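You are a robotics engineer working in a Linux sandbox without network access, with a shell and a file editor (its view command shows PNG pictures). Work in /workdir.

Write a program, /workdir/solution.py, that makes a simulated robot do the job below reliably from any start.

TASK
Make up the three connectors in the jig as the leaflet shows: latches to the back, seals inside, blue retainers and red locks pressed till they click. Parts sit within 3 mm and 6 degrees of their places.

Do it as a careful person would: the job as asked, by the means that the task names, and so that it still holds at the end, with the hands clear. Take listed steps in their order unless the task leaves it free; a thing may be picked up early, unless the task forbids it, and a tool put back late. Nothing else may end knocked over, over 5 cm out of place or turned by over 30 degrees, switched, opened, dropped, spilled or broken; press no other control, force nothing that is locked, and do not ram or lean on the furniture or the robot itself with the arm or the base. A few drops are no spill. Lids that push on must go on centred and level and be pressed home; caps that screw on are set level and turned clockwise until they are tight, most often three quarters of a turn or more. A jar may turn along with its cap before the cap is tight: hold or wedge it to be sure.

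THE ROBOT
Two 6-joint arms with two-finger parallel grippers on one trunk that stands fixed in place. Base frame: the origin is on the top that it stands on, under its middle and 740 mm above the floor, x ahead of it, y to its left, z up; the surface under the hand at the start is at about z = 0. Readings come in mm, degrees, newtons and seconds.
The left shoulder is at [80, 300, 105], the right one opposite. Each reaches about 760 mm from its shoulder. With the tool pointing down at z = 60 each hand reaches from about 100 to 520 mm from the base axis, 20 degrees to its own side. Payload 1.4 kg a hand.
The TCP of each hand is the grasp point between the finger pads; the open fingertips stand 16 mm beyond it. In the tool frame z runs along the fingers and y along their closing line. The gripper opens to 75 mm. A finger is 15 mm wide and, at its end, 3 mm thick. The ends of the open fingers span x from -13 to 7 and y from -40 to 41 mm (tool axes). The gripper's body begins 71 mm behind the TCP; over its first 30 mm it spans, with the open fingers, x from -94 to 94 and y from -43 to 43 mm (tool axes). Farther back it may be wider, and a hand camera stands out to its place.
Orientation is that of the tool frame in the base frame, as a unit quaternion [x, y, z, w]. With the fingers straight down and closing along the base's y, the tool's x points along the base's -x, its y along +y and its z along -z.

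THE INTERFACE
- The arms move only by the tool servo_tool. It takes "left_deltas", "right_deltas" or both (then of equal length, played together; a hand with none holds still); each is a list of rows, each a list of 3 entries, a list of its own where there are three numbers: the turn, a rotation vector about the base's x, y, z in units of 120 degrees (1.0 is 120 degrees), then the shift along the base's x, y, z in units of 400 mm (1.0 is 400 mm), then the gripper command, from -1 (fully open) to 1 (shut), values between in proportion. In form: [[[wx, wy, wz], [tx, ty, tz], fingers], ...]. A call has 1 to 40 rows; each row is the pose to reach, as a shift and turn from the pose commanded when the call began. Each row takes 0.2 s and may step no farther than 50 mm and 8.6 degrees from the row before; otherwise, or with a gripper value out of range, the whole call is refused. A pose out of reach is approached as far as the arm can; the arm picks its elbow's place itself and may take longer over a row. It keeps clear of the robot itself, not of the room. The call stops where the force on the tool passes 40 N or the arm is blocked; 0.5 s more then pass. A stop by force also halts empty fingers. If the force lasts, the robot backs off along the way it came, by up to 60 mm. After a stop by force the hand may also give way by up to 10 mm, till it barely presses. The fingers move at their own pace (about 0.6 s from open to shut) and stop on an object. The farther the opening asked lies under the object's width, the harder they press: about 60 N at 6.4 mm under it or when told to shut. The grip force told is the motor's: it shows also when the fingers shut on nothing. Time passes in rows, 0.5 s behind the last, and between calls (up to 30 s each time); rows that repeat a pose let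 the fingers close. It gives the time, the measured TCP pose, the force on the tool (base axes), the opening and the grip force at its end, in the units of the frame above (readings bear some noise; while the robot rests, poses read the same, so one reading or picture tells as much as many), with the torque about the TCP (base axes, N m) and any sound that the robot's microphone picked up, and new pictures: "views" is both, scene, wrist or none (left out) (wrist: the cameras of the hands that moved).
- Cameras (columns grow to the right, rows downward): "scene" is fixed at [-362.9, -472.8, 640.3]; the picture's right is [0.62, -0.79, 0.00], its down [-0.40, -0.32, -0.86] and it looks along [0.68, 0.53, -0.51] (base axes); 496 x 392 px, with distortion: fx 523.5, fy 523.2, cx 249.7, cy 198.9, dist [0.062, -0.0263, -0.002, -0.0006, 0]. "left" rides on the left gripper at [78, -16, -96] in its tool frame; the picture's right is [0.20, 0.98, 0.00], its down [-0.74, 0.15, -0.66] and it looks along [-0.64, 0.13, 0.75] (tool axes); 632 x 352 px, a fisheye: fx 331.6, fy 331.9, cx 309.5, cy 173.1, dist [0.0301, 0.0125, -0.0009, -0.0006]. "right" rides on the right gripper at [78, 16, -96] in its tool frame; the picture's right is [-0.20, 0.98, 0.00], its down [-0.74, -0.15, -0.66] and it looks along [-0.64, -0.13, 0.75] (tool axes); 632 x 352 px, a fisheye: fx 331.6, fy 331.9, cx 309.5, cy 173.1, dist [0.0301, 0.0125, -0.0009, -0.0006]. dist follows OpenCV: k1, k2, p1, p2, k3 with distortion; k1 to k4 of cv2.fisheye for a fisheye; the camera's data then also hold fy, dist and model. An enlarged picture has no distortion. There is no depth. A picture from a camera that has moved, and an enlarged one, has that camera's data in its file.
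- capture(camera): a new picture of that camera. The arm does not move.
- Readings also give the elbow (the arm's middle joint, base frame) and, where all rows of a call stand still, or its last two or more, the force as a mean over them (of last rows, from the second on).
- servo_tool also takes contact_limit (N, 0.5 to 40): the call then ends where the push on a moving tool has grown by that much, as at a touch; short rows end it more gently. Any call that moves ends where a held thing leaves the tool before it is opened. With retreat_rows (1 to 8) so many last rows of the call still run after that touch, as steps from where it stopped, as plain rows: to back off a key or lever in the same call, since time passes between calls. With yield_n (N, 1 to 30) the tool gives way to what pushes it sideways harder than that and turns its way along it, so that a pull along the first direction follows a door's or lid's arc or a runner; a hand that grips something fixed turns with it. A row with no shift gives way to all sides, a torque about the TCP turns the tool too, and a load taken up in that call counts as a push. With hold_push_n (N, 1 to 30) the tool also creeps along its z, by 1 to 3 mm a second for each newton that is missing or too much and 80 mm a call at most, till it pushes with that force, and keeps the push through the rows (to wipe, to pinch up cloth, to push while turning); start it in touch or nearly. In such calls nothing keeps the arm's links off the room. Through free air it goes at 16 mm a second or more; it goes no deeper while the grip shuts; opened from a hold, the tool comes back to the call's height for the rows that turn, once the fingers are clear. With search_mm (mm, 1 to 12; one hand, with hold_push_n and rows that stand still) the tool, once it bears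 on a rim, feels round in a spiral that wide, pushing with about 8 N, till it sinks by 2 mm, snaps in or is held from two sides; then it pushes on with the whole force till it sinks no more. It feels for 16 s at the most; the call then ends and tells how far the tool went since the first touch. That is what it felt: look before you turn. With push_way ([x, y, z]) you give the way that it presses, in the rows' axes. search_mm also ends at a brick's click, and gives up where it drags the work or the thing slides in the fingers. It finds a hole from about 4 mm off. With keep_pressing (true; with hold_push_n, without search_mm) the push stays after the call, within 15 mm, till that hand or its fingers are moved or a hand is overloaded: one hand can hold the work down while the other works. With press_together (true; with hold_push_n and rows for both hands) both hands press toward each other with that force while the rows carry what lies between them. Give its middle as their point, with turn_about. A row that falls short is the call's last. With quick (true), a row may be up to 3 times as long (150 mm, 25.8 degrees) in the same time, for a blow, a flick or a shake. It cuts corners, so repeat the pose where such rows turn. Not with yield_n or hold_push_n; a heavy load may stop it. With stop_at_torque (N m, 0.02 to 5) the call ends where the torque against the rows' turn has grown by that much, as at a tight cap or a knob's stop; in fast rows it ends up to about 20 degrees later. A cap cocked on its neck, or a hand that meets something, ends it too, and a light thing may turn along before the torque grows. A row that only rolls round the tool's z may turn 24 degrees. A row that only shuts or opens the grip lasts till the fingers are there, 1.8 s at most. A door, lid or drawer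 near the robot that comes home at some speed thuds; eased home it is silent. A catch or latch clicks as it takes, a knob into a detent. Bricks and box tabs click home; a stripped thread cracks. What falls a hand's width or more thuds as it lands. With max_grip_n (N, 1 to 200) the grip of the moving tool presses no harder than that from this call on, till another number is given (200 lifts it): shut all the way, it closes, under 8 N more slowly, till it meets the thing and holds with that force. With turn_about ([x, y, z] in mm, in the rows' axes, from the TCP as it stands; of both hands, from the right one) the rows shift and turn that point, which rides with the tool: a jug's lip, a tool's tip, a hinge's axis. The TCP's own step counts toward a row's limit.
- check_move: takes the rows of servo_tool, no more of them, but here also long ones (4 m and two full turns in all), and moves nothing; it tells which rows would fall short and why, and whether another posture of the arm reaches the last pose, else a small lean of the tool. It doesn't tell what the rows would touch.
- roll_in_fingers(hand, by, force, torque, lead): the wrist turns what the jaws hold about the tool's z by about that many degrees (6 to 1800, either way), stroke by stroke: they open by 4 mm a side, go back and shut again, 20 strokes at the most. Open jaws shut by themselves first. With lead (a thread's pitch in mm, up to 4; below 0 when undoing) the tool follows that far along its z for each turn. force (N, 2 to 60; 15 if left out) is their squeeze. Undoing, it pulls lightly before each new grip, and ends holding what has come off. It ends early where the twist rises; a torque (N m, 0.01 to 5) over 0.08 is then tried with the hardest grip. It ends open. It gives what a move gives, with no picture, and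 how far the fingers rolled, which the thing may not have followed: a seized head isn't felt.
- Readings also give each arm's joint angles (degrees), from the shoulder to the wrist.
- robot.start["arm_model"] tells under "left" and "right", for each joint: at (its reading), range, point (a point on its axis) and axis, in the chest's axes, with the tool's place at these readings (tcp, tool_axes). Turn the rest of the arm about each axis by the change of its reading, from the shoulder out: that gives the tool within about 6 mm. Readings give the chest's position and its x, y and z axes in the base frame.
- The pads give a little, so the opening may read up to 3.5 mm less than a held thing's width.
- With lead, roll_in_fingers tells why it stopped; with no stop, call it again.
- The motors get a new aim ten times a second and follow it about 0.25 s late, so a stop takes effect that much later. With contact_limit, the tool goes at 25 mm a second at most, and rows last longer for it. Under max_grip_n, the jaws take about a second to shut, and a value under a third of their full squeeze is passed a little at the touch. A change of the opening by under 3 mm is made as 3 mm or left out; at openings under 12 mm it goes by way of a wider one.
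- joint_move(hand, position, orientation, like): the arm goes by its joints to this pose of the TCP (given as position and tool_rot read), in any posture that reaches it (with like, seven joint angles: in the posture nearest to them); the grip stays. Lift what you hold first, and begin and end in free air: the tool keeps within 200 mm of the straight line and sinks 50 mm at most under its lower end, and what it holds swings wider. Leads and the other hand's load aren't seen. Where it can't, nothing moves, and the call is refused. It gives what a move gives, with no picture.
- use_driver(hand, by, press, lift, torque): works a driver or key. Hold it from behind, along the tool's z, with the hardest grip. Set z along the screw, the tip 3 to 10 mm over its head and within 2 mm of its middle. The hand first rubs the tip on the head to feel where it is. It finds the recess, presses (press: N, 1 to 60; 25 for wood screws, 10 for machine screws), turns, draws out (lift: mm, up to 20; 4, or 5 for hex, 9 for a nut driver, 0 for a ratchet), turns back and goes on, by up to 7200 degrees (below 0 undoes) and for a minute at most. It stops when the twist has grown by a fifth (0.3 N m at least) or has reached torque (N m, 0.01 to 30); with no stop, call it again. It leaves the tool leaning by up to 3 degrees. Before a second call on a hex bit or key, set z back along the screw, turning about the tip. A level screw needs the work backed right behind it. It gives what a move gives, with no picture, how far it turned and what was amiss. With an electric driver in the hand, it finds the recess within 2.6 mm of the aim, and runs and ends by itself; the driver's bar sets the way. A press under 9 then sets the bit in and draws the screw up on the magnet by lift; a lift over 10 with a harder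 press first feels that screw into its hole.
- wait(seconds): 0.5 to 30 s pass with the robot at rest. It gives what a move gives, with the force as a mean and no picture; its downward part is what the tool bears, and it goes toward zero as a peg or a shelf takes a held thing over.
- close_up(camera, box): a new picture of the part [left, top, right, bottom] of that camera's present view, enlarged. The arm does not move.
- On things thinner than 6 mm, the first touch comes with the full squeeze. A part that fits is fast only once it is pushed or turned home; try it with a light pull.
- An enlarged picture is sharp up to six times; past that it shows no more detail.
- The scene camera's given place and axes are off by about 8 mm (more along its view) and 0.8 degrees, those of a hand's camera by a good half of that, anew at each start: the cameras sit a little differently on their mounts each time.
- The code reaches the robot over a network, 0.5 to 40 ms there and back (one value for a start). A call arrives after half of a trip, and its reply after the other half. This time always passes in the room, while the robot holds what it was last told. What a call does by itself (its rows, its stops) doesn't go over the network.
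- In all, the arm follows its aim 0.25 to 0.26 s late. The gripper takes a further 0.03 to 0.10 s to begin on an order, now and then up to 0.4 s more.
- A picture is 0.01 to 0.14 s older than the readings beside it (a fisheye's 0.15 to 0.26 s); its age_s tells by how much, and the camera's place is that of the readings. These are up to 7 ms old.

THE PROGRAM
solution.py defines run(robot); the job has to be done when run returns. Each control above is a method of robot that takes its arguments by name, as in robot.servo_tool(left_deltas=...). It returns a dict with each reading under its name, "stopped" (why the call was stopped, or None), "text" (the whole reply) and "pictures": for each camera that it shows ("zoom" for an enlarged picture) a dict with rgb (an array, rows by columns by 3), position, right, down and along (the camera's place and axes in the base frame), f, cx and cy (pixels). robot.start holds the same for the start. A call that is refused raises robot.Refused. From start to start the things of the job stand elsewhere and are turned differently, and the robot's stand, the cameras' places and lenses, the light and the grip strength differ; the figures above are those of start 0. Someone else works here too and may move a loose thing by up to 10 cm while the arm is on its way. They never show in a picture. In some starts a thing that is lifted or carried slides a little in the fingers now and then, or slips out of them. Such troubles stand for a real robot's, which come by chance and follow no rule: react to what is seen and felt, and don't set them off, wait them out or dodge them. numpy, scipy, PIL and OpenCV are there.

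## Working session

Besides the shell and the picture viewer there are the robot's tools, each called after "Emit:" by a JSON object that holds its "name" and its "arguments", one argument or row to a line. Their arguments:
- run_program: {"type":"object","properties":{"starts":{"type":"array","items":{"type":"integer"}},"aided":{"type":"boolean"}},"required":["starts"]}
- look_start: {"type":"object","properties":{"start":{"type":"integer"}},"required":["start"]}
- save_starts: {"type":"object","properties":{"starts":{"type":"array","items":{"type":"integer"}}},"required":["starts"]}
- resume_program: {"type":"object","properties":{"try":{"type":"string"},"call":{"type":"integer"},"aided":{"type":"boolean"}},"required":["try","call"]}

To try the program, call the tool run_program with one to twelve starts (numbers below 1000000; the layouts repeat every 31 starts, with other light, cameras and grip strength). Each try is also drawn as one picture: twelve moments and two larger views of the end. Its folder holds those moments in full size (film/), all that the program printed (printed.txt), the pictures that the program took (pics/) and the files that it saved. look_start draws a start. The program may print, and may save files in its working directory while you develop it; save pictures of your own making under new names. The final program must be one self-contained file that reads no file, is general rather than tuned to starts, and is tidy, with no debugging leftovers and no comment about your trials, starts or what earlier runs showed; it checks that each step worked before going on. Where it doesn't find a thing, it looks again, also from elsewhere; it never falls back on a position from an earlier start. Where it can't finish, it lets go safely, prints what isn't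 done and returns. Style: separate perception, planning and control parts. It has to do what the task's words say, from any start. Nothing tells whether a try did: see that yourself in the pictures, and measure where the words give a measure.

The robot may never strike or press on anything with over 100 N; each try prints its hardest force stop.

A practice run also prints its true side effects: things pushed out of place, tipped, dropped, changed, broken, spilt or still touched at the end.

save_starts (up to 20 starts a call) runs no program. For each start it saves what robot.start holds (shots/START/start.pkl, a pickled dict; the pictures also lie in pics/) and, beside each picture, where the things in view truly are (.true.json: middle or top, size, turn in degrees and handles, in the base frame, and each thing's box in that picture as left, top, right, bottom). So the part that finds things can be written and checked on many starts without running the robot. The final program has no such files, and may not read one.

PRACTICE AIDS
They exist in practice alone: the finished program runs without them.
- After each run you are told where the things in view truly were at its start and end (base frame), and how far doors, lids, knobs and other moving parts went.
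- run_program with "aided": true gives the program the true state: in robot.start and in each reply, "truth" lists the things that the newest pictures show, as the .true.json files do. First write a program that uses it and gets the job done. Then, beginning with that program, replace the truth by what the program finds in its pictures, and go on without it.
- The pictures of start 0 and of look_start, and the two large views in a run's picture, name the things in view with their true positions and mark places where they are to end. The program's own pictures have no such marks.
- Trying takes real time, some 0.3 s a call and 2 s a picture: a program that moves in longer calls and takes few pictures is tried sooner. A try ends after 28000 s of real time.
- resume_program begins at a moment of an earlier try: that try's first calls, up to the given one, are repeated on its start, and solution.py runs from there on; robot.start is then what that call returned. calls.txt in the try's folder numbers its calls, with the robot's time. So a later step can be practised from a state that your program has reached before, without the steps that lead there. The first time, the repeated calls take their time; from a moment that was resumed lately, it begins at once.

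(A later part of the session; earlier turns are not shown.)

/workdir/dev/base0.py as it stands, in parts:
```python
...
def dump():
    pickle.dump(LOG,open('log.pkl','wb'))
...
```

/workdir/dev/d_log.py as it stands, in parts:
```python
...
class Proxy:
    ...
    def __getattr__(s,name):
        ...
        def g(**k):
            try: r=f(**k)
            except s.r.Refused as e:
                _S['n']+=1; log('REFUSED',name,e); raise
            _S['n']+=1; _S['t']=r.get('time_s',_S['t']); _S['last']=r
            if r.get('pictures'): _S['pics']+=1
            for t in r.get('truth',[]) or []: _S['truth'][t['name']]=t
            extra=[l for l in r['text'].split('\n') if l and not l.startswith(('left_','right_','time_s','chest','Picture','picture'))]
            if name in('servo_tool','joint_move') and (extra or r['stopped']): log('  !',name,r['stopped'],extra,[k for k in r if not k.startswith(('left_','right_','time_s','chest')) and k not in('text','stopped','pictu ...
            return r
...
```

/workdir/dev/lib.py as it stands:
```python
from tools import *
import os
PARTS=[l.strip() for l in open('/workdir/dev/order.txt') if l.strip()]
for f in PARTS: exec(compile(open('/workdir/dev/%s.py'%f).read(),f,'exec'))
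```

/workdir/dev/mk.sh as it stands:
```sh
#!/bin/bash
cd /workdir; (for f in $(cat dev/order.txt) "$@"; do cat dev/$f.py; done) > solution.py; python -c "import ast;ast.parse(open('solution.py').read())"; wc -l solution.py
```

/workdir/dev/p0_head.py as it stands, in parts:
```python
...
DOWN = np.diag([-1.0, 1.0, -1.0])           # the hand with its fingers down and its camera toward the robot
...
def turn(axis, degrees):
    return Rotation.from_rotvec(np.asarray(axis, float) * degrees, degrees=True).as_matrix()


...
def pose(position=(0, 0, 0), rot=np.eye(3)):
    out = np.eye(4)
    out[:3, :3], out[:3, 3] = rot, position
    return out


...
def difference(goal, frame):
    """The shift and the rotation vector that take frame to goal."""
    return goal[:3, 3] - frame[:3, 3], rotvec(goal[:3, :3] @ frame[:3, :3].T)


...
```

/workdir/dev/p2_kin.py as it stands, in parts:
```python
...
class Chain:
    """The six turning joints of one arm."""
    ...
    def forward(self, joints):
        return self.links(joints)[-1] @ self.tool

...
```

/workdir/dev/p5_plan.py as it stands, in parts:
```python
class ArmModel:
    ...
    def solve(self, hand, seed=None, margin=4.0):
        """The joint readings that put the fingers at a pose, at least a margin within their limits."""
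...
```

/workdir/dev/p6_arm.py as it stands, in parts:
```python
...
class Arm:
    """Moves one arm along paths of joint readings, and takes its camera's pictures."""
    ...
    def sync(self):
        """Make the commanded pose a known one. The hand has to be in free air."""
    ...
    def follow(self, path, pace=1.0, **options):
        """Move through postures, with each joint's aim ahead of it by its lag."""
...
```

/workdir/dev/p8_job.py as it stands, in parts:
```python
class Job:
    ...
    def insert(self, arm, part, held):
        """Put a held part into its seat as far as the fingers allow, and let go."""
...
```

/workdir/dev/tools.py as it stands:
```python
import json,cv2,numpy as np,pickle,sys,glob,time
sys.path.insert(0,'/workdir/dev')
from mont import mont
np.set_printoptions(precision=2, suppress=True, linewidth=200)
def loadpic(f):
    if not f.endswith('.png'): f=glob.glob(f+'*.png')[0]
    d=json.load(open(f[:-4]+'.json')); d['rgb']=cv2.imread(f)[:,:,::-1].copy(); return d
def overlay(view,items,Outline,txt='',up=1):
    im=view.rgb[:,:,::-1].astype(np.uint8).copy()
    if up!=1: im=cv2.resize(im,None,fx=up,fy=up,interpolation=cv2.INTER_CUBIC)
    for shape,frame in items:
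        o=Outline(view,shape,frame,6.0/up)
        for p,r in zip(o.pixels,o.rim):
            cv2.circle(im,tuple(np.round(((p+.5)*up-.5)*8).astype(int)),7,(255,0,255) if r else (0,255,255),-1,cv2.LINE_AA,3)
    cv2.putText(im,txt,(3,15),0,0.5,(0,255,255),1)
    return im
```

```bash
cd /workdir; cut -c1-260 runs/013_start1/log.txt | head -150; echo; cut -c1-220 runs/013_start0/log.txt | tail -60; ls runs/013_start1
```

```text
   0    0.0  > prepare
   2    2.7     ! servo_tool None ["left joints allow a turn about the tool's z of: [100.0, -100.0]"] ["left joints allow a turn about the tool's z of"]
   2    2.7   > find_fingers left
   3    4.6      ! servo_tool None ["left joints allow a turn about the tool's z of: [120.0, -120.0]"] ["left joints allow a turn about the tool's z of"]
   6    7.4     ! servo_tool None ["right joints allow a turn about the tool's z of: [100.0, -100.0]"] ["right joints allow a turn about the tool's z of"]
   6    7.4   > find_fingers right
   7    9.3      ! servo_tool None ["right joints allow a turn about the tool's z of: [120.0, -120.0]"] ["right joints allow a turn about the tool's z of"]
   9   14.2     ! servo_tool None ["left joints allow a turn about the tool's z of: [120.0, -120.0]"] ["left joints allow a turn about the tool's z of"]
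  11   15.9     ! servo_tool None ["left joints allow a turn about the tool's z of: [110.0, -110.0]"] ["left joints allow a turn about the tool's z of"]
  13   17.7     ! servo_tool None ["left joints allow a turn about the tool's z of: [100.0, -110.0]"] ["left joints allow a turn about the tool's z of"]
  15   19.4     ! servo_tool None ["left joints allow a turn about the tool's z of: [120.0, -120.0]"] ["left joints allow a turn about the tool's z of"]
  17   21.2     ! servo_tool None ["left joints allow a turn about the tool's z of: [120.0, -120.0]"] ["left joints allow a turn about the tool's z of"]
  19   22.9     ! servo_tool None ["left joints allow a turn about the tool's z of: [110.0, -110.0]"] ["left joints allow a turn about the tool's z of"]
  21   24.7     ! servo_tool None ["left joints allow a turn about the tool's z of: [110.0, -110.0]"] ["left joints allow a turn about the tool's z of"]
  22   24.7   > calibrate left
  23   34.4      ! servo_tool None ["left joints allow a turn about the tool's z of: [30.0, -220.0]"] ["left joints allow a turn about the tool's z of"]
  25   34.4      ov1 track jig Fit(0.99/184 <[276.4 157.7   9.7] yaw-89.8 z[-0.02 -0.01  1.  ]>)
  26   39.4      ! servo_tool None ["left joints allow a turn about the tool's z of: [190.0, -60.0]"] ["left joints allow a turn about the tool's z of"]
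  28   39.4      ov2 track jig Fit(0.96/191 <[273.5 154.6  14.3] yaw-89.2 z[-0.02  0.01  1.  ]>)
  29   46.2      ! servo_tool None ["left joints allow a turn about the tool's z of: [250.0, -10.0]"] ["left joints allow a turn about the tool's z of"]
  31   46.2      ov3 track jig Fit(0.94/189 <[275.  152.4  14.4] yaw-90.0 z[-0.    0.01  1.  ]>)
  32   51.8      ! servo_tool None ["left joints allow a turn about the tool's z of: [160.0, -90.0]"] ["left joints allow a turn about the tool's z of"]
  33   51.8      ov4 track jig Fit(0.98/193 <[270.1 153.1  11.4] yaw-90.7 z[0.01 0.   1.  ]>)
  34   58.1      ! servo_tool None ["left joints allow a turn about the tool's z of: [20.0, -220.0]"] ["left joints allow a turn about the tool's z of"]
  35   58.1      ov5 track jig Fit(0.93/182 <[272.1 153.9  12.8] yaw-90.8 z[ 0. -0.  1.]>)
  36   66.0      ! servo_tool None ["left joints allow a turn about the tool's z of: [230.0, -10.0]"] ["left joints allow a turn about the tool's z of"]
  37   66.0      ov6 track jig Fit(0.94/152 <[273.  152.7  12.4] yaw-90.4 z[-0.    0.01  1.  ]>)
  38   70.6      ! servo_tool None ["left joints allow a turn about the tool's z of: [140.0, -120.0]"] ["left joints allow a turn about the tool's z of"]
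  39   70.6      ov7 track jig Fit(0.97/197 <[272.6 153.2  11.5] yaw-90.8 z[-0. -0.  1.]>)
  40   76.1      ! servo_tool None ["left joints allow a turn about the tool's z of: [0.0, -250.0]"] ["left joints allow a turn about the tool's z of"]
  41   76.1      ov8 track jig Fit(0.97/167 <[273.  152.1  12. ] yaw-90.8 z[ 0.01 -0.    1.  ]>)
  42   84.7      ! servo_tool None ["left joints allow a turn about the tool's z of: [220.0, -30.0]"] ["left joints allow a turn about the tool's z of"]
  43   84.7      ov9 track jig Fit(0.95/148 <[271.3 153.5  12.2] yaw-90.3 z[0. 0. 1.]>)
  43   84.7  > survey ((housing, 2), (housing, 1), (housing, 0), (seal, 2), (retainer, 2), (lock, 2))
  44   89.0     ! servo_tool None ["left joints allow a turn about the tool's z of: [50.0, -60.0]"] ["left joints allow a turn about the tool's z of"]
  46   89.0     ov10 identify housing2 Fit(0.89/241 <[275.1 481.5  -1.5] yaw116.7 z[ 0.02 -0.01  1.  ]>)
  47   89.0     ov11 identify seal1 Fit(0.99/83 <[292.6 395.1  -1.9] yaw-178.8 z[ 0.02 -0.    1.  ]>)
  48   92.9     ! servo_tool None ["left joints allow a turn about the tool's z of: [60.0, -50.0]"] ["left joints allow a turn about the tool's z of"]
  50   94.9     ! servo_tool None ["left joints allow a turn about the tool's z of: [90.0, -90.0]"] ["left joints allow a turn about the tool's z of"]
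  52   94.9     ov12 identify housing0 Fit(0.96/168 <[360.2 235.5  -2.1] yaw-11.2 z[ 0.   -0.01  1.  ]>)
  53   94.9     ov13 identify seal2 Fit(0.99/89 <[333.1 173.8  -1.1] yaw153.9 z[ 0.02 -0.01  1.  ]>)
  54   98.9     ! servo_tool None ["left joints allow a turn about the tool's z of: [90.0, -90.0]"] ["left joints allow a turn about the tool's z of"]
  56   98.9     ov14 identify housing2 Fit(0.30/203 <[425.9  65.9   1.5] yaw84.9 z[-0.03  0.02  1.  ]>)
  57   98.9     ov15 identify retainer0 Fit(0.87/81 <[178.  182.2   1.1] yaw142.0 z[-0.  0.  1.]>)
  58   98.9     ov16 identify retainer2 Fit(0.99/146 <[384.8 172.6  -1.9] yaw87.8 z[ 0.01 -0.    1.  ]>)
  59   98.9     ov17 identify seal0 Fit(0.96/52 <[384.7  85.8  -2. ] yaw54.4 z[ 0.01 -0.01  1.  ]>)
  60  103.5     ! servo_tool None ["left joints allow a turn about the tool's z of: [90.0, -90.0]"] ["left joints allow a turn about the tool's z of"]
  62  103.5     ov18 identify lock2 Fit(0.99/55 <[205.8  98.3   3.7] yaw-45.3 z[-0.71 -0.7   0.  ]>)
  63  103.5     ov19 identify lock1 Fit(1.00/49 <[293.7 -15.5   2.6] yaw-36.3 z[-0.59 -0.81 -0.  ]>)
  64  103.5     ov20 identify retainer1 Fit(1.00/92 <[140.3  45.7   0.7] yaw81.7 z[ 0.01 -0.    1.  ]>)
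  65  106.9     ! servo_tool None ["left joints allow a turn about the tool's z of: [80.0, -80.0]"] ["left joints allow a turn about the tool's z of"]
  67  106.9     ov21 identify housing1 Fit(0.90/280 <[ 80.7 173.1   1.6] yaw-144.1 z[ 0.01 -0.    1.  ]>)
  68  106.9     ov22 identify lock0 Fit(0.99/52 <[172.4 -13.9   4.5] yaw29.2 z[ 0.49 -0.87 -0.02]>)
  68  106.9  STATE 68
  68  106.9  > install (housing, 2)
  68  106.9   > survey ((housing, 2))
  68  106.9   # plan left 3 None
  68  106.9   > pick left (housing, 2)
  68  106.9    > set_fingers 50.00
  69  110.3       ! servo_tool None ["left joints allow a turn about the tool's z of: [80.0, -80.0]"] ["left joints allow a turn about the tool's z of"]
  69  110.3       = F [-0.57, 1.77, -1.5] w 50.0 0.0
  70  116.1      ! servo_tool None ["left joints allow a turn about the tool's z of: [200.0, -40.0]"] ["left joints allow a turn about the tool's z of"]
  70  116.1    > locate left (housing, 2) 14
  71  116.1       ov23 track housing2 Fit(0.88/356 <[275.4 483.9   0.8] yaw117.0 z[ 0.02 -0.02  1.  ]>)
  71  116.1    < locate <[275.4 483.9   0.8] yaw117.0 z[ 0.02 -0.02  1.  ]>
  71  116.1       truth ([272.0, 480.0, 18.0], 117.0, 0) 
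  71  116.1    > settle <[269.6 480.6  59.4] yaw-63.0 z[-0.02  0.02 -1.  ]> [ 0.  0. 13.] 1.00
  72  118.7       ! servo_tool None ["left joints allow a turn about the tool's z of: [200.0, -40.0]"] ["left joints allow a turn about the tool's z of"]
  72  118.7       = [-0.24  0.4  -0.31] [ 0.09  0.15 -0.13] F [-1.2, 0.3, 2.5] w 50.0 0.0
  72  118.7    > slide <[269.6 480.6  38.9] yaw-63.0 z[-0.02  0.02 -1.  ]> 30
  73  120.5       ! servo_tool None ["left joints allow a turn about the tool's z of: [200.0, -40.0]"] ["left joints allow a turn about the tool's z of"]
  73  120.5       = [ 1.09 -0.89 -0.01] [ 0.01 -0.2   0.12] F [-0.1, 0.2, 2.1] w 50.0 0.0
  73  120.5    > locate left (housing, 2) 6
  74  120.5       ov24 track housing2 Fit(0.88/437 <[277.  482.8   0.4] yaw116.7 z[ 0.02 -0.02  1.  ]>)
  74  120.5    < locate <[277.  482.8   0.4] yaw116.7 z[ 0.02 -0.02  1.  ]>
  74  120.5       truth ([272.0, 480.0, 18.0], 117.0, 0) 
  74  120.5    > set_fingers 0 35
  75  123.5       ! servo_tool None ["left joints allow a turn about the tool's z of: [200.0, -40.0]"] ["left joints allow a turn about the tool's z of"]
  75  123.5       = F [-1.0, -0.24, 1.4] w 35.2 33.1
  75  123.5    > slide <[270.8 478.8  80. ] yaw-62.9 z[-0.01  0.01 -1.  ]>
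  76  125.7       ! servo_tool None ["left joints allow a turn about the tool's z of: [200.0, -40.0]"] ["left joints allow a turn about the tool's z of"]
  76  125.7       = [ 0.29 -1.51 -2.23] [-0.39  0.24  0.17] F [-0.1, 1.4, -2.2] w 35.2 33.4
  76  125.7    > in_hand left (housing, 2) <[ 1.1 -7.  38.5] yaw180.0 z[ 0.  0. -1.]>
  77  125.7       ov25 track housing2 Fit(0.89/386 <[ 0.5 -7.5 37.5] yaw179.9 z[ 0.    0.02 -1.  ]>)
  77  125.7    < in_hand <[ 0.5 -7.5 37.5] yaw179.9 z[ 0.    0.02 -1.  ]>
  77  125.7   < pick <[ 0.5 -7.5 37.5] yaw179.9 z[ 0.    0.02 -1.  ]>
  77  125.7      truth ([272.0, 479.0, 57.0], 118.0, 1) 
  77  125.7   > insert left (housing, 2) <[ 0.5 -7.5 37.5] yaw179.9 z[ 0.    0.02 -1.  ]>
  77  125.7    > enter left (housing, 2) <[ 0.5 -7.5 37.5] yaw179.9 z[ 0.    0.02 -1.  ]>
  77  125.7     > carry left (housing, 2) <[ 0.5 -7.5 37.5] yaw179.9 z[ 0.    0.02 -1.  ]> (<[271.2  68.   25. ] yaw-90.6 z[0. 0. 1.]>) 24
  78  134.4        ! servo_tool None ["left joints allow a turn about the tool's z of: [90.0, -150.0]"] ["left joints allow a turn about the tool's z of"]
  79  136.6        ! servo_tool None ["left joints allow a turn about the tool's z of: [80.0, -160.0]"] ["left joints allow a turn about the tool's z of"]
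  79  136.6     < carry <[271.2  68.   25. ] yaw-90.6 z[0. 0. 1.]>
  79  136.6     > sight_seat left (housing, 2) <[ 0.5 -7.5 37.5] yaw179.9 z[ 0.    0.02 -1.  ]>
  80  136.6      > in_hand left (housing, 2) <[ 0.5 -7.5 37.5] yaw179.9 z[ 0.    0.02 -1.  ]>
  80  136.6         ov26 track housing2 Fit(0.83/302 <[ 0.7 -7.6 37.2] yaw179.9 z[-0.    0.02 -1.  ]>)
  80  136.6      < in_hand <[ 0.7 -7.6 37.2] yaw179.9 z[-0.    0.02 -1.  ]>
  80  136.6        ov27 track jig Fit(0.98/128 <[272.9 151.9  11.9] yaw-90.5 z[-0.01  0.    1.  ]>)
  80  136.6     < sight_seat (<[ 0.7 -7.6 37.2] yaw179.9 z[-0.    0.02 -1.  ]>, <[272.1  66.9  12.6] yaw-90.5 z[-0.01  0.    1.  ]>)
  80  136.6     > settle <[278.5  66.3  66. ] yaw89.3 z[ 0.03 -0.01 -1.  ]> [ 0.73 -7.59 37.16] 0.50
  81  139.2        ! servo_tool None ["left joints allow a turn about the tool's z of: [80.0, -160.0]"] ["left joints allow a turn about the tool's z of"]
  81  139.2        = [ 0.32 -0.02  0.59] [-0.14 -0.03 -0.24] F [1.1, 0.7, 1.1] w 35.2 33.1
  81  139.2     > sight_seat left (housing, 2) <[ 0.7 -7.6 37.2] yaw179.9 z[-0.    0.02 -1.  ]>
  82  139.2      > in_hand left (housing, 2) <[ 0.7 -7.6 37.2] yaw179.9 z[-0.    0.02 -1.  ]>
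  82  139.2         ov28 track housing2 Fit(0.85/316 <[ 0.8 -7.6 37.1] yaw179.9 z[-0.    0.02 -1.  ]>)
  82  139.2      < in_hand <[ 0.8 -7.6 37.1] yaw179.9 z[-0.    0.02 -1.  ]>
  82  139.2        ov29 track jig Fit(0.99/124 <[272.6 152.2  12. ] yaw-90.5 z[-0.01  0.    1.  ]>)
  82  139.2     < sight_seat (<[ 0.8 -7.6 37.1] yaw179.9 z[-0.    0.02 -1.  ]>, <[272.   67.2  12.8] yaw-90.5 z[-0.01  0.    1.  ]>)
  82  139.2    < enter (<[ 0.8 -7.6 37.1] yaw179.9 z[-0.    0.02 -1.  ]>, <[272.   67.2  12.8] yaw-90.5 z[-0.01  0.    1.  ]>, 12.50)
  82  139.2    > slide <[278.4  66.6  50.1] yaw89.4 z[ 0.03 -0.01 -1.  ]> 30
  83  141.8       ! servo_tool None ["left joints allow a turn about the tool's z of: [80.0, -160.0]"] ["left joints allow a turn about the tool's z of"]
  83  141.8       = [ 0.01 -0.66  0.67] [ 0.03  0.   -0.16] F [1.1, 0.7, 1.9] w 35.2 33.2
  83  141.8    > push <[278.4  66.6  50.1] yaw89.4 z[ 0.03 -0.01 -1.  ]> [ 0.79 -7.57 37.07] 3
  84  143.1       ! servo_tool None ["left joints allow a turn about the tool's z of: [80.0, -160.0]"] ["left joints allow a turn about the tool's z of"]
  84  143.1       = [-0.39 -0.95 -0.24] [ 0.03 -0.16 -0.16] F [0.78, 0.6, 5.09] w 35.2 33.6
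  84  143.1    > push <[278.   65.7  49.9] yaw89.3 z[ 0.03 -0.01 -1.  ]> [ 0.79 -7.57 37.07] 0
  85  144.5       ! servo_tool None ["left joints allow a turn about the tool's z of: [80.0, -160.0]"] ["left joints allow a turn about the tool's z of"]
  85  144.5       = [ 0.1 -0.   0.3] [ 0.   -0.   -0.08] F [-0.73, 2.24, 1.44] w 35.2 33.4
  85  144.5    > let_go left (housing, 2) 37.20
  85  144.5     > set_fingers 47.20
  86  146.2        ! servo_tool None ["left joints allow a turn about the tool's z of: [80.0, -160.0]"] ["left joints allow a turn about the tool's z of"]
  86  146.2        = F [1.32, -0.56, 1.68] w 47.2 0.2
  86  146.2     > slide <[278.   65.5  83.9] yaw89.2 z[ 0.04 -0.01 -1.  ]>
  87  148.1        ! servo_tool None ["left joints allow a turn about the tool's z of: [80.0, -160.0]"] ["left joints allow a turn about the tool's z of"]
  87  148.1        = [-0.61  0.59 -1.96] [ 0.49  0.33 -0.07] F [-0.1, -0.5, -3.1] w 47.2 0.0
  87  148.1   > set_fingers 50
  88  149.6      ! servo_tool None ["left joints allow a turn about the tool's z of: [80.0, -160.0]"] ["left joints allow a turn about the tool's z of"]
  88  149.6      = F [0.84, 0.16, -2.24] w 50.2 0.1
  88  149.6   > gap_to_seat left (housing, 2)
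  89  149.6      ov30 track jig Fit(1.00/108 <[272.6 152.7  13.4] yaw-90.5 z[-0. -0.  1.]>)
  89  149.6   < gap_to_seat (-0.33, 0.83, 1.00)
  89  149.6      truth ([282.0, 70.0, 31.0], -90.0, 0) 
  89  149.6   > press left (housing, 2)
  89  149.6    > set_fingers 0 20
  90  155.4       ! servo_tool None ["left joints allow a turn about the tool's z of: [80.0, -160.0]"] ["left joints allow a turn about the tool's z of"]
  90  155.4       = F [1.7, -1.39, -1.25] w 0.0 3.7
  91  156.8      ! servo_tool None ["left joints allow a turn about the tool's z of: [80.0, -160.0]"] ["left joints allow a turn about the tool's z of"]
  91  156.8    > settle <[271.2  66.7  80.5] yaw89.4 z[ 0.  0. -1.]> [ 1.3  0.  16. ]
  92  159.1       ! servo_tool None ["left joints allow a turn about the tool's z of: [80.0, -160.0]"] ["left joints allow a turn about the tool's z of"]
  92  159.1       = [ 0.06 -0.05  0.84] [-0.22  0.07 -0.1 ] F [0.9, 2.2, 2.1] w 0.0 3.3
  92  159.1    > slide <[271.2  66.7  64.5] yaw89.4 z[ 0.  0. -1.]> 30
  93  161.4       ! servo_tool None ["left joints allow a turn about the tool's z of: [80.0, -160.0]"] ["left joints allow a turn about the tool's z of"]
  93  161.4       = [-0.48 -0.78  1.83] [-0.22  0.07 -0.1 ] F [1.3, 0.5, 2.1] w 0.0 3.4
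  93  161.4    > push <[271.2  66.7  64.5] yaw89.4 z[ 0.  0. -1.]> [ 1.3  0.  16. ] 3
  94  162.7       ! servo_tool None ["left joints allow a turn about the tool's z of: [80.0, -160.0]"] ["left joints allow a turn about the tool's z of"]
  94  162.7       = [-0.99 -0.91 -4.76] [0.27 0.56 0.07] F [1.07, -0.41, 2.19] w 0.0 3.8
  94  162.7    # press 3 [-1.15 -0.83 -4.75]
  94  162.7    > push <[271.2  66.7  64.5] yaw89.4 z[ 0.  0. -1.]> [ 1.3  0.  16. ] 6
  95  164.0       ! servo_tool None ["left joints allow a turn about the tool's z of: [80.0, -160.0]"] ["left joints allow a turn about the tool's z of"]
  95  164.0       = [ -1.9   -1.02 -10.05] [0.35 0.8  0.07] F [0.97, -0.48, 2.67] w 0.0 3.1

  29   45.0      ! servo_tool None ["left joints allow a turn about the tool's z of: [250.0, 0.0]"] ["left joints allow a turn about the tool's z of"]
  31   45.0      ov3 track jig Fit(0.94/187 <[280.8 149.   13.1] yaw-91.1 z[-0.02 -0.01  1.  ]>)
  32   50.4      ! servo_tool None ["left joints allow a turn about the tool's z of: [160.0, -80.0]"] ["left joints allow a turn about the tool's z of"]
  33   50.4      ov4 track jig Fit(0.98/177 <[278.9 151.4  12.4] yaw-90.3 z[ 0. -0.  1.]>)
  34   55.5      ! servo_tool None ["left joints allow a turn about the tool's z of: [80.0, -170.0]"] ["left joints allow a turn about the tool's z of"]
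  35   55.5      ov5 track jig Fit(0.96/179 <[282.1 151.1  13. ] yaw-90.5 z[ 0. -0.  1.]>)
  36   59.6      ! servo_tool None ["left joints allow a turn about the tool's z of: [180.0, -60.0]"] ["left joints allow a turn about the tool's z of"]
  37   59.6      ov6 track jig Fit(0.96/197 <[279.7 152.4  13.3] yaw-90.3 z[ 0. -0.  1.]>)
  38   65.5      ! servo_tool None ["left joints allow a turn about the tool's z of: [20.0, -220.0]"] ["left joints allow a turn about the tool's z of"]
  39   65.5      ov7 track jig Fit(0.96/173 <[281.3 152.3  12.1] yaw-90.0 z[-0.  0.  1.]>)
  40   71.7      ! servo_tool None ["left joints allow a turn about the tool's z of: [170.0, -80.0]"] ["left joints allow a turn about the tool's z of"]
  41   71.7      ov8 track jig Fit(0.98/187 <[281.8 151.   11.8] yaw-89.8 z[-0.  0.  1.]>)
  42   78.0      ! servo_tool None ["left joints allow a turn about the tool's z of: [0.0, -250.0]"] ["left joints allow a turn about the tool's z of"]
  43   78.0      ov9 track jig Fit(0.98/162 <[282.  150.8  11.8] yaw-90.2 z[-0.01 -0.    1.  ]>)
  43   78.0  > survey ((housing, 2), (housing, 1), (housing, 0), (seal, 2), (retainer, 2), (lock, 2))
  44   87.0     ! servo_tool None ["left joints allow a turn about the tool's z of: [60.0, -50.0]"] ["left joints allow a turn about the tool's z of"]
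  46   87.0     ov10 identify housing2 Fit(0.93/283 <[210.8 487.4   0.9] yaw40.4 z[ 0.01 -0.01  1.  ]>)
  47   87.0     ov11 identify housing2 Fit(0.30/208 <[-265.3  407.4    3. ] yaw90.3 z[ 0. -0.  1.]>)
  48   87.0     ov12 identify housing2 Fit(0.28/229 <[-266.   407.9    2.4] yaw-90.5 z[-0.01 -0.01  1.  ]>)
  49   87.0     ov13 identify housing1 Fit(0.23/198 <[-300.7  459.1    1. ] yaw161.1 z[-0.  0.  1.]>)
  50   93.7     ! servo_tool None ["left joints allow a turn about the tool's z of: [90.0, -90.0]"] ["left joints allow a turn about the tool's z of"]
  52   93.7     ov14 identify seal0 Fit(1.00/60 <[308.4 358.9  -1.4] yaw55.8 z[0.01 0.   1.  ]>)
  53   96.2     ! servo_tool None ["left joints allow a turn about the tool's z of: [80.0, -80.0]"] ["left joints allow a turn about the tool's z of"]
  55   96.2     ov15 identify housing2 Fit(0.11/240 <[301.2 693.3   1. ] yaw-1.8 z[-0.  0.  1.]>)
  56   96.2     ov16 identify seal2 Fit(0.99/122 <[248.1 336.9  -1. ] yaw104.2 z[ 0.01 -0.    1.  ]>)
  57   99.8     ! servo_tool None ["left joints allow a turn about the tool's z of: [80.0, -80.0]"] ["left joints allow a turn about the tool's z of"]
  59   99.8     ov17 identify lock0 Fit(0.99/51 <[371.1 218.3   2.7] yaw-2.3 z[-0.04 -1.   -0.01]>)
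  60  102.3     ! servo_tool None ["left joints allow a turn about the tool's z of: [60.0, -60.0]"] ["left joints allow a turn about the tool's z of"]
  62  102.3     ov18 identify housing1 Fit(0.93/275 <[172.  231.7   0.7] yaw140.0 z[0. 0. 1.]>)
  63  102.3     ov19 identify housing0 Fit(0.88/205 <[206.  118.6  -0.8] yaw-84.3 z[ 0.01 -0.    1.  ]>)
  64  102.3     ov20 identify retainer1 Fit(0.90/83 <[344.5 -55.9  -1.9] yaw133.3 z[ 0.01 -0.01  1.  ]>)
  65  107.8     ! servo_tool None ["left joints allow a turn about the tool's z of: [60.0, -60.0]"] ["left joints allow a turn about the tool's z of"]
  67  107.8     ov21 identify retainer0 Fit(0.99/74 <[122.1 -24.9   0.2] yaw93.3 z[0.   0.01 1.  ]>)
  68  107.8     ov22 identify retainer2 Fit(1.00/124 <[ 242.3 -158.1   -1.3] yaw164.2 z[ 0. -0.  1.]>)
  69  110.8     ! servo_tool None ["left joints allow a turn about the tool's z of: [80.0, -80.0]"] ["left joints allow a turn about the tool's z of"]
  71  110.8     ov23 identify lock1 Fit(1.00/57 <[291.9 -69.4   4. ] yaw-15.3 z[-0.26 -0.96 -0.01]>)
  72  110.8     ov24 identify seal1 Fit(1.00/92 <[273.1 -26.8  -0.9] yaw24.5 z[ 0.01 -0.    1.  ]>)
  73  113.6     ! servo_tool None ["left joints allow a turn about the tool's z of: [90.0, -80.0]"] ["left joints allow a turn about the tool's z of"]
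  75  115.6     ! servo_tool None ["left joints allow a turn about the tool's z of: [90.0, -90.0]"] ["left joints allow a turn about the tool's z of"]
  77  115.6     ov25 identify lock1 Fit(0.99/46 <[ 353.7 -163.3    4.8] yaw117.7 z[ 0.89  0.46 -0.01]>)
  78  117.3     ! servo_tool None ['left hand out of reach, approached as far as the arm can: row 3 (row 3: joint 4 at its end (1 is at the shoulder); short by 5.0 mm and 3.0 degrees)', "left joints allow a turn about th
  80  119.9     ! servo_tool None ["left hand out of reach, approached as far as the arm can: row 10 (row 10: the arm would meet the robot's body; short by 12.0 mm and 4.0 degrees)", "left joints allow a turn about the t
  81  119.9  Traceback (most recent call last):
  File "solution.py", line 1624, in run
    try: _run(Proxy(robot))
         ~~~~^^^^^^^^^^^^^^
  File "solution.py", line 1542, in run
    bench.survey(STEPS)
    ~~~~~~~~~~~~^^^^^^^
  File "solution.py", line 1583, in g
    try: r=f(self,*a,**k)
           ~^^^^^^^^^^^^^
  File "solution.py", line 1287, in survey
    self.travel(arm, posture(swing))
    ~~~~~~~~~~~^^^^^^^^^^^^^^^^^^^^^
  File "solution.py", line 1171, in travel
    raise Trouble(f"no free way for the {arm.name} arm")
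<run_path>.Trouble: no free way for the left arm

  81  119.9  END real 103 cpu 24 pics 48
calls.txt
film
film.png
log.txt
ov
pics
printed.txt
solution.py
state_106.pkl
state_68.pkl
```

```bash
cd /workdir && sed -i "s/if l and not l.startswith(('left_'/if l and 'allow a turn' not in l and not l.startswith(('left_'/; s/and k not in('text'/and 'allow a turn' not in k and k not in('text'/" dev/d_log.py; grep -v "allow a turn about the tool's z of\"\]$" runs/013_start1/log.txt | sed -n '108,200p' | cut -c1-220; grep "out of reach" runs/013_start0/log.txt; tail -5 runs/013_start0/calls.txt | cut -c1-300; python - <<'E'
import sys; sys.path.insert(0,'dev')
from lib import *
st=pickle.load(open('runs/013_start1/state_68.pkl','rb'))
for h in('left','right'):
    c=Chain(st['start'],h); print(c.limits.T, c.points)
print(st['models'])
E
```

```text
  96  165.4    > push <[271.2  66.7  64.5] yaw89.4 z[ 0.  0. -1.]> [ 1.3  0.  16. ] 14
  97  166.7       = [ -3.1   -1.05 -15.82] [0.59 1.37 0.08] F [-1.31, 2.91, 6.42] w 0.0 3.1
  97  166.7    # press 14 [ -3.49  -0.88 -15.8 ]
  97  166.7    > push <[271.2  66.7  64.5] yaw89.4 z[ 0.  0. -1.]> [ 1.3  0.  16. ] 18
  98  168.0       = [ -3.41  -1.24 -16.12] [0.59 1.37 0.08] F [0.47, 0.84, 10.94] w 0.0 3.6
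  98  168.0    # press 18 [ -3.79  -1.08 -16.1 ]
  98  168.0    > push <[271.2  66.7  64.5] yaw89.4 z[ 0.  0. -1.]> [ 1.3  0.  16. ] 22
  99  169.3       = [ -3.3   -1.25 -16.62] [0.67 1.45 0.08] F [-0.59, 1.8, 13.92] w 0.0 3.5
  99  169.3    # press 22 [ -3.71  -1.06 -16.6 ]
  99  169.3    > push <[271.2  66.7  64.5] yaw89.4 z[ 0.  0. -1.]> [ 1.3  0.  16. ] 26
 100  170.7       = [ -3.61  -1.35 -17.02] [0.67 1.45 0.08] F [-0.9, 1.77, 17.68] w 0.0 3.4
 100  170.7    # press 26 [ -4.01  -1.16 -17.  ]
 100  170.7    > push <[271.2  66.7  64.5] yaw89.4 z[ 0.  0. -1.]> [ 1.3  0.  16. ] 30
 101  172.0       = [ -4.1   -1.44 -17.31] [0.6  1.53 0.24] F [2.01, -0.18, 21.82] w 0.0 3.7
 101  172.0    # press 30 [ -4.54  -1.28 -17.29]
 101  172.0    > push <[271.2  66.7  64.5] yaw89.4 z[ 0.  0. -1.]> [ 1.3  0.  16. ] 34
 102  173.3       = [ -4.    -1.15 -18.1 ] [0.59 1.69 0.24] F [-0.35, 1.22, 25.08] w 0.0 3.4
 102  173.3    # press 34 [ -4.48  -0.99 -18.08]
 102  173.3    > push <[267.2  65.6  46.4] yaw89.6 z[-0.03  0.01 -1.  ]> [ 1.3  0.  16. ] 0
 103  176.4       = [1.19 0.31 2.76] [ 0.17 -0.65  0.15] F [1.47, -1.18, 3.87] w 0.0 3.4
 103  176.4    > slide <[268.4  65.9  79.2] yaw89.8 z[-0.02  0.01 -1.  ]>
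 104  178.2       = [-0.22  0.87 -2.37] [ 0.48  0.17 -0.16] F [1.2, 0.6, -2.1] w 0.0 3.2
 104  178.2    > set_fingers 50
 105  180.1       = F [-0.28, 1.71, -2.53] w 50.0 0.1
 105  180.1   > gap_to_seat left (housing, 2)
 106  180.1      ov31 track jig Fit(1.00/115 <[272.2 153.1  13.6] yaw-90.6 z[ 0. -0.  1.]>)
 106  180.1   < gap_to_seat (-0.30, 0.87, 1.00)
 106  180.1      truth ([282.0, 70.0, 31.0], -90.0, 0) 
 106  180.1  STATE 106
 106  180.1  > install (housing, 1)
 106  180.1   > survey ((housing, 1))
 106  180.1   # plan left 3 None
 106  180.1   > pick left (housing, 1)
 106  180.1    > set_fingers 50.00
 107  182.5       = F [0.26, 0.98, -2.17] w 50.0 0.0
 108  185.3    > locate left (housing, 1) 14
 109  185.3       ov32 track housing1 Fit(0.89/311 <[ 80.8 172.    2. ] yaw-144.2 z[0.02 0.   1.  ]>)
 109  185.3    < locate <[ 80.8 172.    2. ] yaw-144.2 z[0.02 0.   1.  ]>
 109  185.3       truth ([89.0, 168.0, 18.0], -143.0, 0) 
 109  185.3    > settle <[ 85.3 166.1  60.5] yaw35.8 z[-0.02 -0.   -1.  ]> [ 0.  0. 13.] 1.00
 113  191.1       = [-0.94 -0.53 18.  ] [-1.52  2.51 -0.12] F [1.3, -1.8, 1.9] w 50.0 0.0
 113  191.1    > slide <[ 85.3 166.1  40. ] yaw35.8 z[-0.02 -0.   -1.  ]> 30
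 114  194.4       = [-1.47 -5.49 48.37] [-3.68  5.93 -0.06] F [2.4, -1.1, 1.0] w 50.0 0.0
 114  194.4    > locate left (housing, 1) 6
 115  194.4       ov33 track housing1 Fit(0.92/378 <[ 81.3 171.3   1.6] yaw-144.1 z[0.02 0.   1.  ]>)
 115  194.4    < locate <[ 81.3 171.3   1.6] yaw-144.1 z[0.02 0.   1.  ]>
 115  194.4       truth ([89.0, 168.0, 18.0], -143.0, 0) 
 115  194.4    > slide <[ 83.5 160.5 117.2] yaw35.7 z[-0.12 -0.07 -0.99]> 30
 116  197.2       = [-0.99 -6.04 47.34] [-3.27  5.23 -0.02] F [-0.9, -0.1, -1.4] w 50.0 0.0
 116  197.2    > settle <[ 85.7 165.5  60. ] yaw35.9 z[-0.02 -0.   -1.  ]> [ 0.  0. 13.] 1.00
 120  204.0     REFUSED servo_tool row 5 steps farther than a row can; nothing moved
 120  204.0  Traceback (most recent call last):
  File "solution.py", line 1624, in run
    try: _run(Proxy(robot))
         ~~~~^^^^^^^^^^^^^^
  File "solution.py", line 1544, in run
    job.install(part)
    ~~~~~~~~~~~^^^^^^
  File "solution.py", line 1619, in _inst
    _snapshot(self); return _install(self,part)
                            ~~~~~~~~^^^^^^^^^^^
  File "solution.py", line 1583, in g
    try: r=f(self,*a,**k)
           ~^^^^^^^^^^^^^
  File "solution.py", line 1515, in install
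    held = self.pick(arm, part, grasp)
  File "solution.py", line 1583, in g
    try: r=f(self,*a,**k)
           ~^^^^^^^^^^^^^
  File "solution.py", line 1342, in pick
    arm.settle(nudged(goal, rise * Z), PINCH, 1.0)
    ~~~~~~~~~~^^^^^^^^^^^^^^^^^^^^^^^^^^^^^^^^^^^^
  File "solution.py", line 1583, in g
    try: r=f(self,*a,**k)
           ~^^^^^^^^^^^^^
  File "solution.py", line 1102, in settle
    self.play(run_up + [goal + self.lead - (1 - share) * travel for share in self.EASE])
    ~~~~~~~~~^^^^^^^^^^^^^^^^^^^^^^^^^^^^^^^^^^^^^^^^^^^^^^^^^^^^^^^^^^^^^^^^^^^^^^^^^^^
  File "solution.py", line 1052, in play
    self.read(self.robot.servo_tool(**{self.name + "_deltas": rows}, **options))
              ~~~~~~~~~~~~~~~~~~~~~^^^^^^^^^^^^^^^^^^^^^^^^^^^^^^^^^^^^^^^^^^^^
  File "solution.py", line 1568, in g
    try: r=f(**k)
           ~^^^^^
           ~~~~~~~~~~~~^^
Refused: row 5 steps farther than a row can; nothing moved

 120  204.0  END real 148 cpu 25 pics 49
  78  117.3     ! servo_tool None ['left hand out of reach, approached as far as the arm can: row 3 (row 3: joint 4 at its end (1 is at the shoulder); short by 5.0 mm and 3.0 degrees)', "left joints allow a turn about the tool's z of: [40.0, -10.0]"] ['left hand out of reach, approached as far as the arm can', "left joints allow a turn about the tool's z of"]
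  80  119.9     ! servo_tool None ["left hand out of reach, approached as far as the arm can: row 10 (row 10: the arm would meet the robot's body; short by 12.0 mm and 4.0 degrees)", "left joints allow a turn about the tool's z of: [40.0, 0.0]"] ['left hand out of reach, approached as far as the arm can', "left joints allow a turn about the tool's z of"]
77 115.7 s close_up
78 117.3 s servo_tool
79 117.3 s capture
80 119.9 s servo_tool
81 119.9 s capture
[[-148.  -88.    2.  -88.    2. -118.]
 [ 173.  118.  175.   88.  178.  118.]] [[ 60.  299.9  64.2]
 [ 80.  299.7 105.1]
 [193.5 298.8 343.5]
 [444.9 296.6 364. ]
 [483.2 296.4 289.4]
 [443.2 296.3 254.8]]
[[-148.  -88.    2.  -88.    2. -118.]
 [ 173.  118.  175.   88.  178.  118.]] [[  60.  -300.1   64.2]
 [  80.  -299.9  105.1]
 [ 193.6 -298.8  343.5]
 [ 445.  -296.4  364.1]
 [ 483.1 -296.1  289.4]
 [ 443.  -296.2  254.8]]
{'left': {'base': array([ 60. , 299.9,  64.2]), 'given_mount': array([[  0.2 ,  -0.74,  -0.64,  78.28],
       [  0.98,   0.15,   0.13, -16.12],
       [  0.  ,  -0.66,   0.75, -96.23],
       [  0.  ,   0.  ,   0.  ,   1.  ]]), 'mount': array([[  0.21,  -0.74,  -0.64,  81.65],
       [  0.98,   0.16,   0.13, -11.6 ],
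       [  0.01,  -0.66,   0.76, -91.19],
       [  0.  ,   0.  ,   0.  ,   1.  ]]), 'camera_on_hand': array([[  0.21,  -0.74,  -0.64,  81.9 ],
       [  0.98,   0.16,   0.13, -11.65],
       [  0.01,  -0.65,   0.76, -89.62],
       [  0.  ,   0.  ,   0.  ,   1.  ]]), 'offsets': array([-0.01, -0.22, -0.29,  0.67, -1.1 , -0.86]), 'stand': array([[ 1.  ,  0.  ,  0.01, -0.51],
       [ 0.  ,  1.  , -0.  ,  0.26],
       [-0.01,  0.  ,  1.  , -2.45],
       [ 0.  ,  0.  ,  0.  ,  1.  ]])}, 'right': {'base': array([  60. , -300.1,   64.2]), 'given_mount': array([[ -0.2 ,  -0.74,  -0.64,  77.83],
       [  0.98,  -0.15,  -0.13,  16.54],
       [  0.  ,  -0.66,   0.75, -96.89],
       [  0.  ,   0.  ,   0.  ,   1.  ]]), 'mount': array([[ -0.2 ,  -0.74,  -0.64,  71.33],
       [  0.98,  -0.15,  -0.13,  15.25],
       [  0.  ,  -0.66,   0.76, -94.25],
       [  0.  ,   0.  ,   0.  ,   1.  ]]), 'camera_on_hand': array([[ -0.2 ,  -0.74,  -0.64,  71.33],
       [  0.98,  -0.15,  -0.13,  15.25],
       [  0.  ,  -0.66,   0.76, -94.25],
       [  0.  ,   0.  ,   0.  ,   1.  ]]), 'offsets': array([0., 0., 0., 0., 0., 0.]), 'stand': array([[1., 0., 0., 0.],
       [0., 1., 0., 0.],
       [0., 0., 1., 0.],
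       [0., 0., 0., 1.]])}}
```

View /workdir/runs/013_start0/film.png

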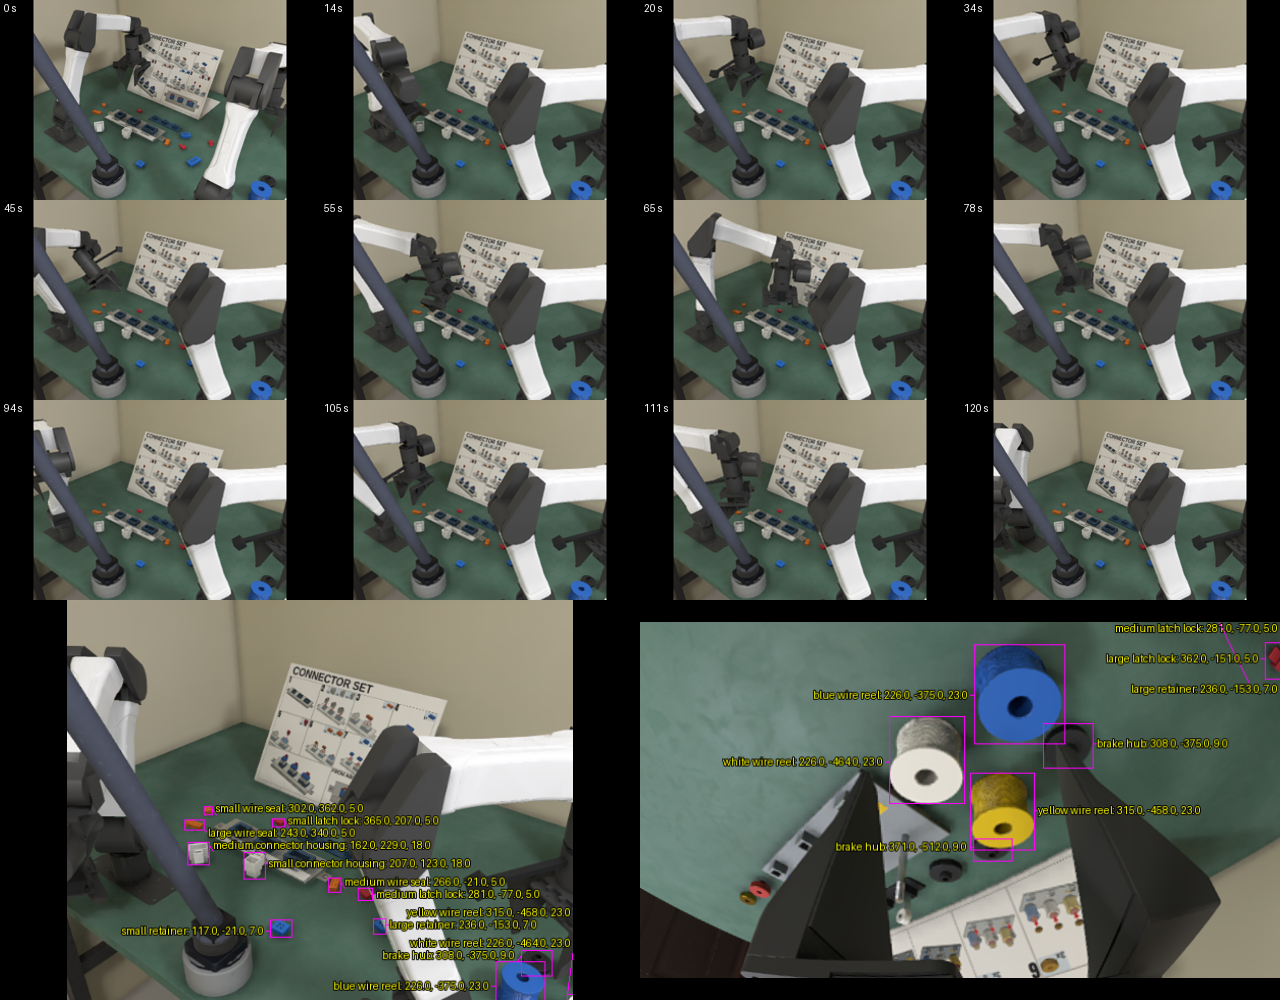

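```bash
cd /workdir/dev && cat > e3.py <<'E'

import pickle,time
np.set_printoptions(precision=2, suppress=True, linewidth=200)
def run(robot):
    a=Arm(robot,'left'); a.sync(); seed=int(abs(robot.start['left_position'][2])*10)
    rng=np.random.default_rng(seed); out=[]
    a.follow([np.array([30,-5,105,78,90,0.])]); a.sync()
    origin=a.chain.forward(a.aim); t0=time.time()
    while time.time()-t0<200:
        az=rng.uniform(-125,60); r=rng.uniform(70,260); z=rng.uniform(12,200) if rng.random()<.5 else rng.uniform(12,70)
        rot=turn(rng.normal(0,1,3)*(1,1,0),rng.choice([0,0,15]))@turn(Z,az+rng.uniform(-120,120))@DOWN
        goal=pose((60+r*np.cos(np.radians(az)),300+r*np.sin(np.radians(az)),z),rot)
        q=a.model.solve(goal,margin=2)
        if q is None: continue
        via=np.array([q[0],-5,105,78,90,q[5]]); 
        if q[0]>60: via=np.array([q[0],-15,100,84,90,q[5]])
        path=list(np.linspace(a.aim,via,7)[1:])+list(np.linspace(via,q,9)[1:])
        rows=[]
        for p in path:
            shift,spin=difference(a.chain.forward(p),origin); rows.append([(spin/120).tolist(),(shift/400).tolist(),-1.0])
        try: rep=robot.check_move(left_deltas=rows)
        except robot.Refused as e: print(e); continue
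        out.append((path,rep['text']))
    pickle.dump((robot.start,out),open('cm.pkl','wb')); print(len(out)); print({k:v for k,v in rep.items()})
E
./mk.sh e3
```

```text
1568 solution.py
```

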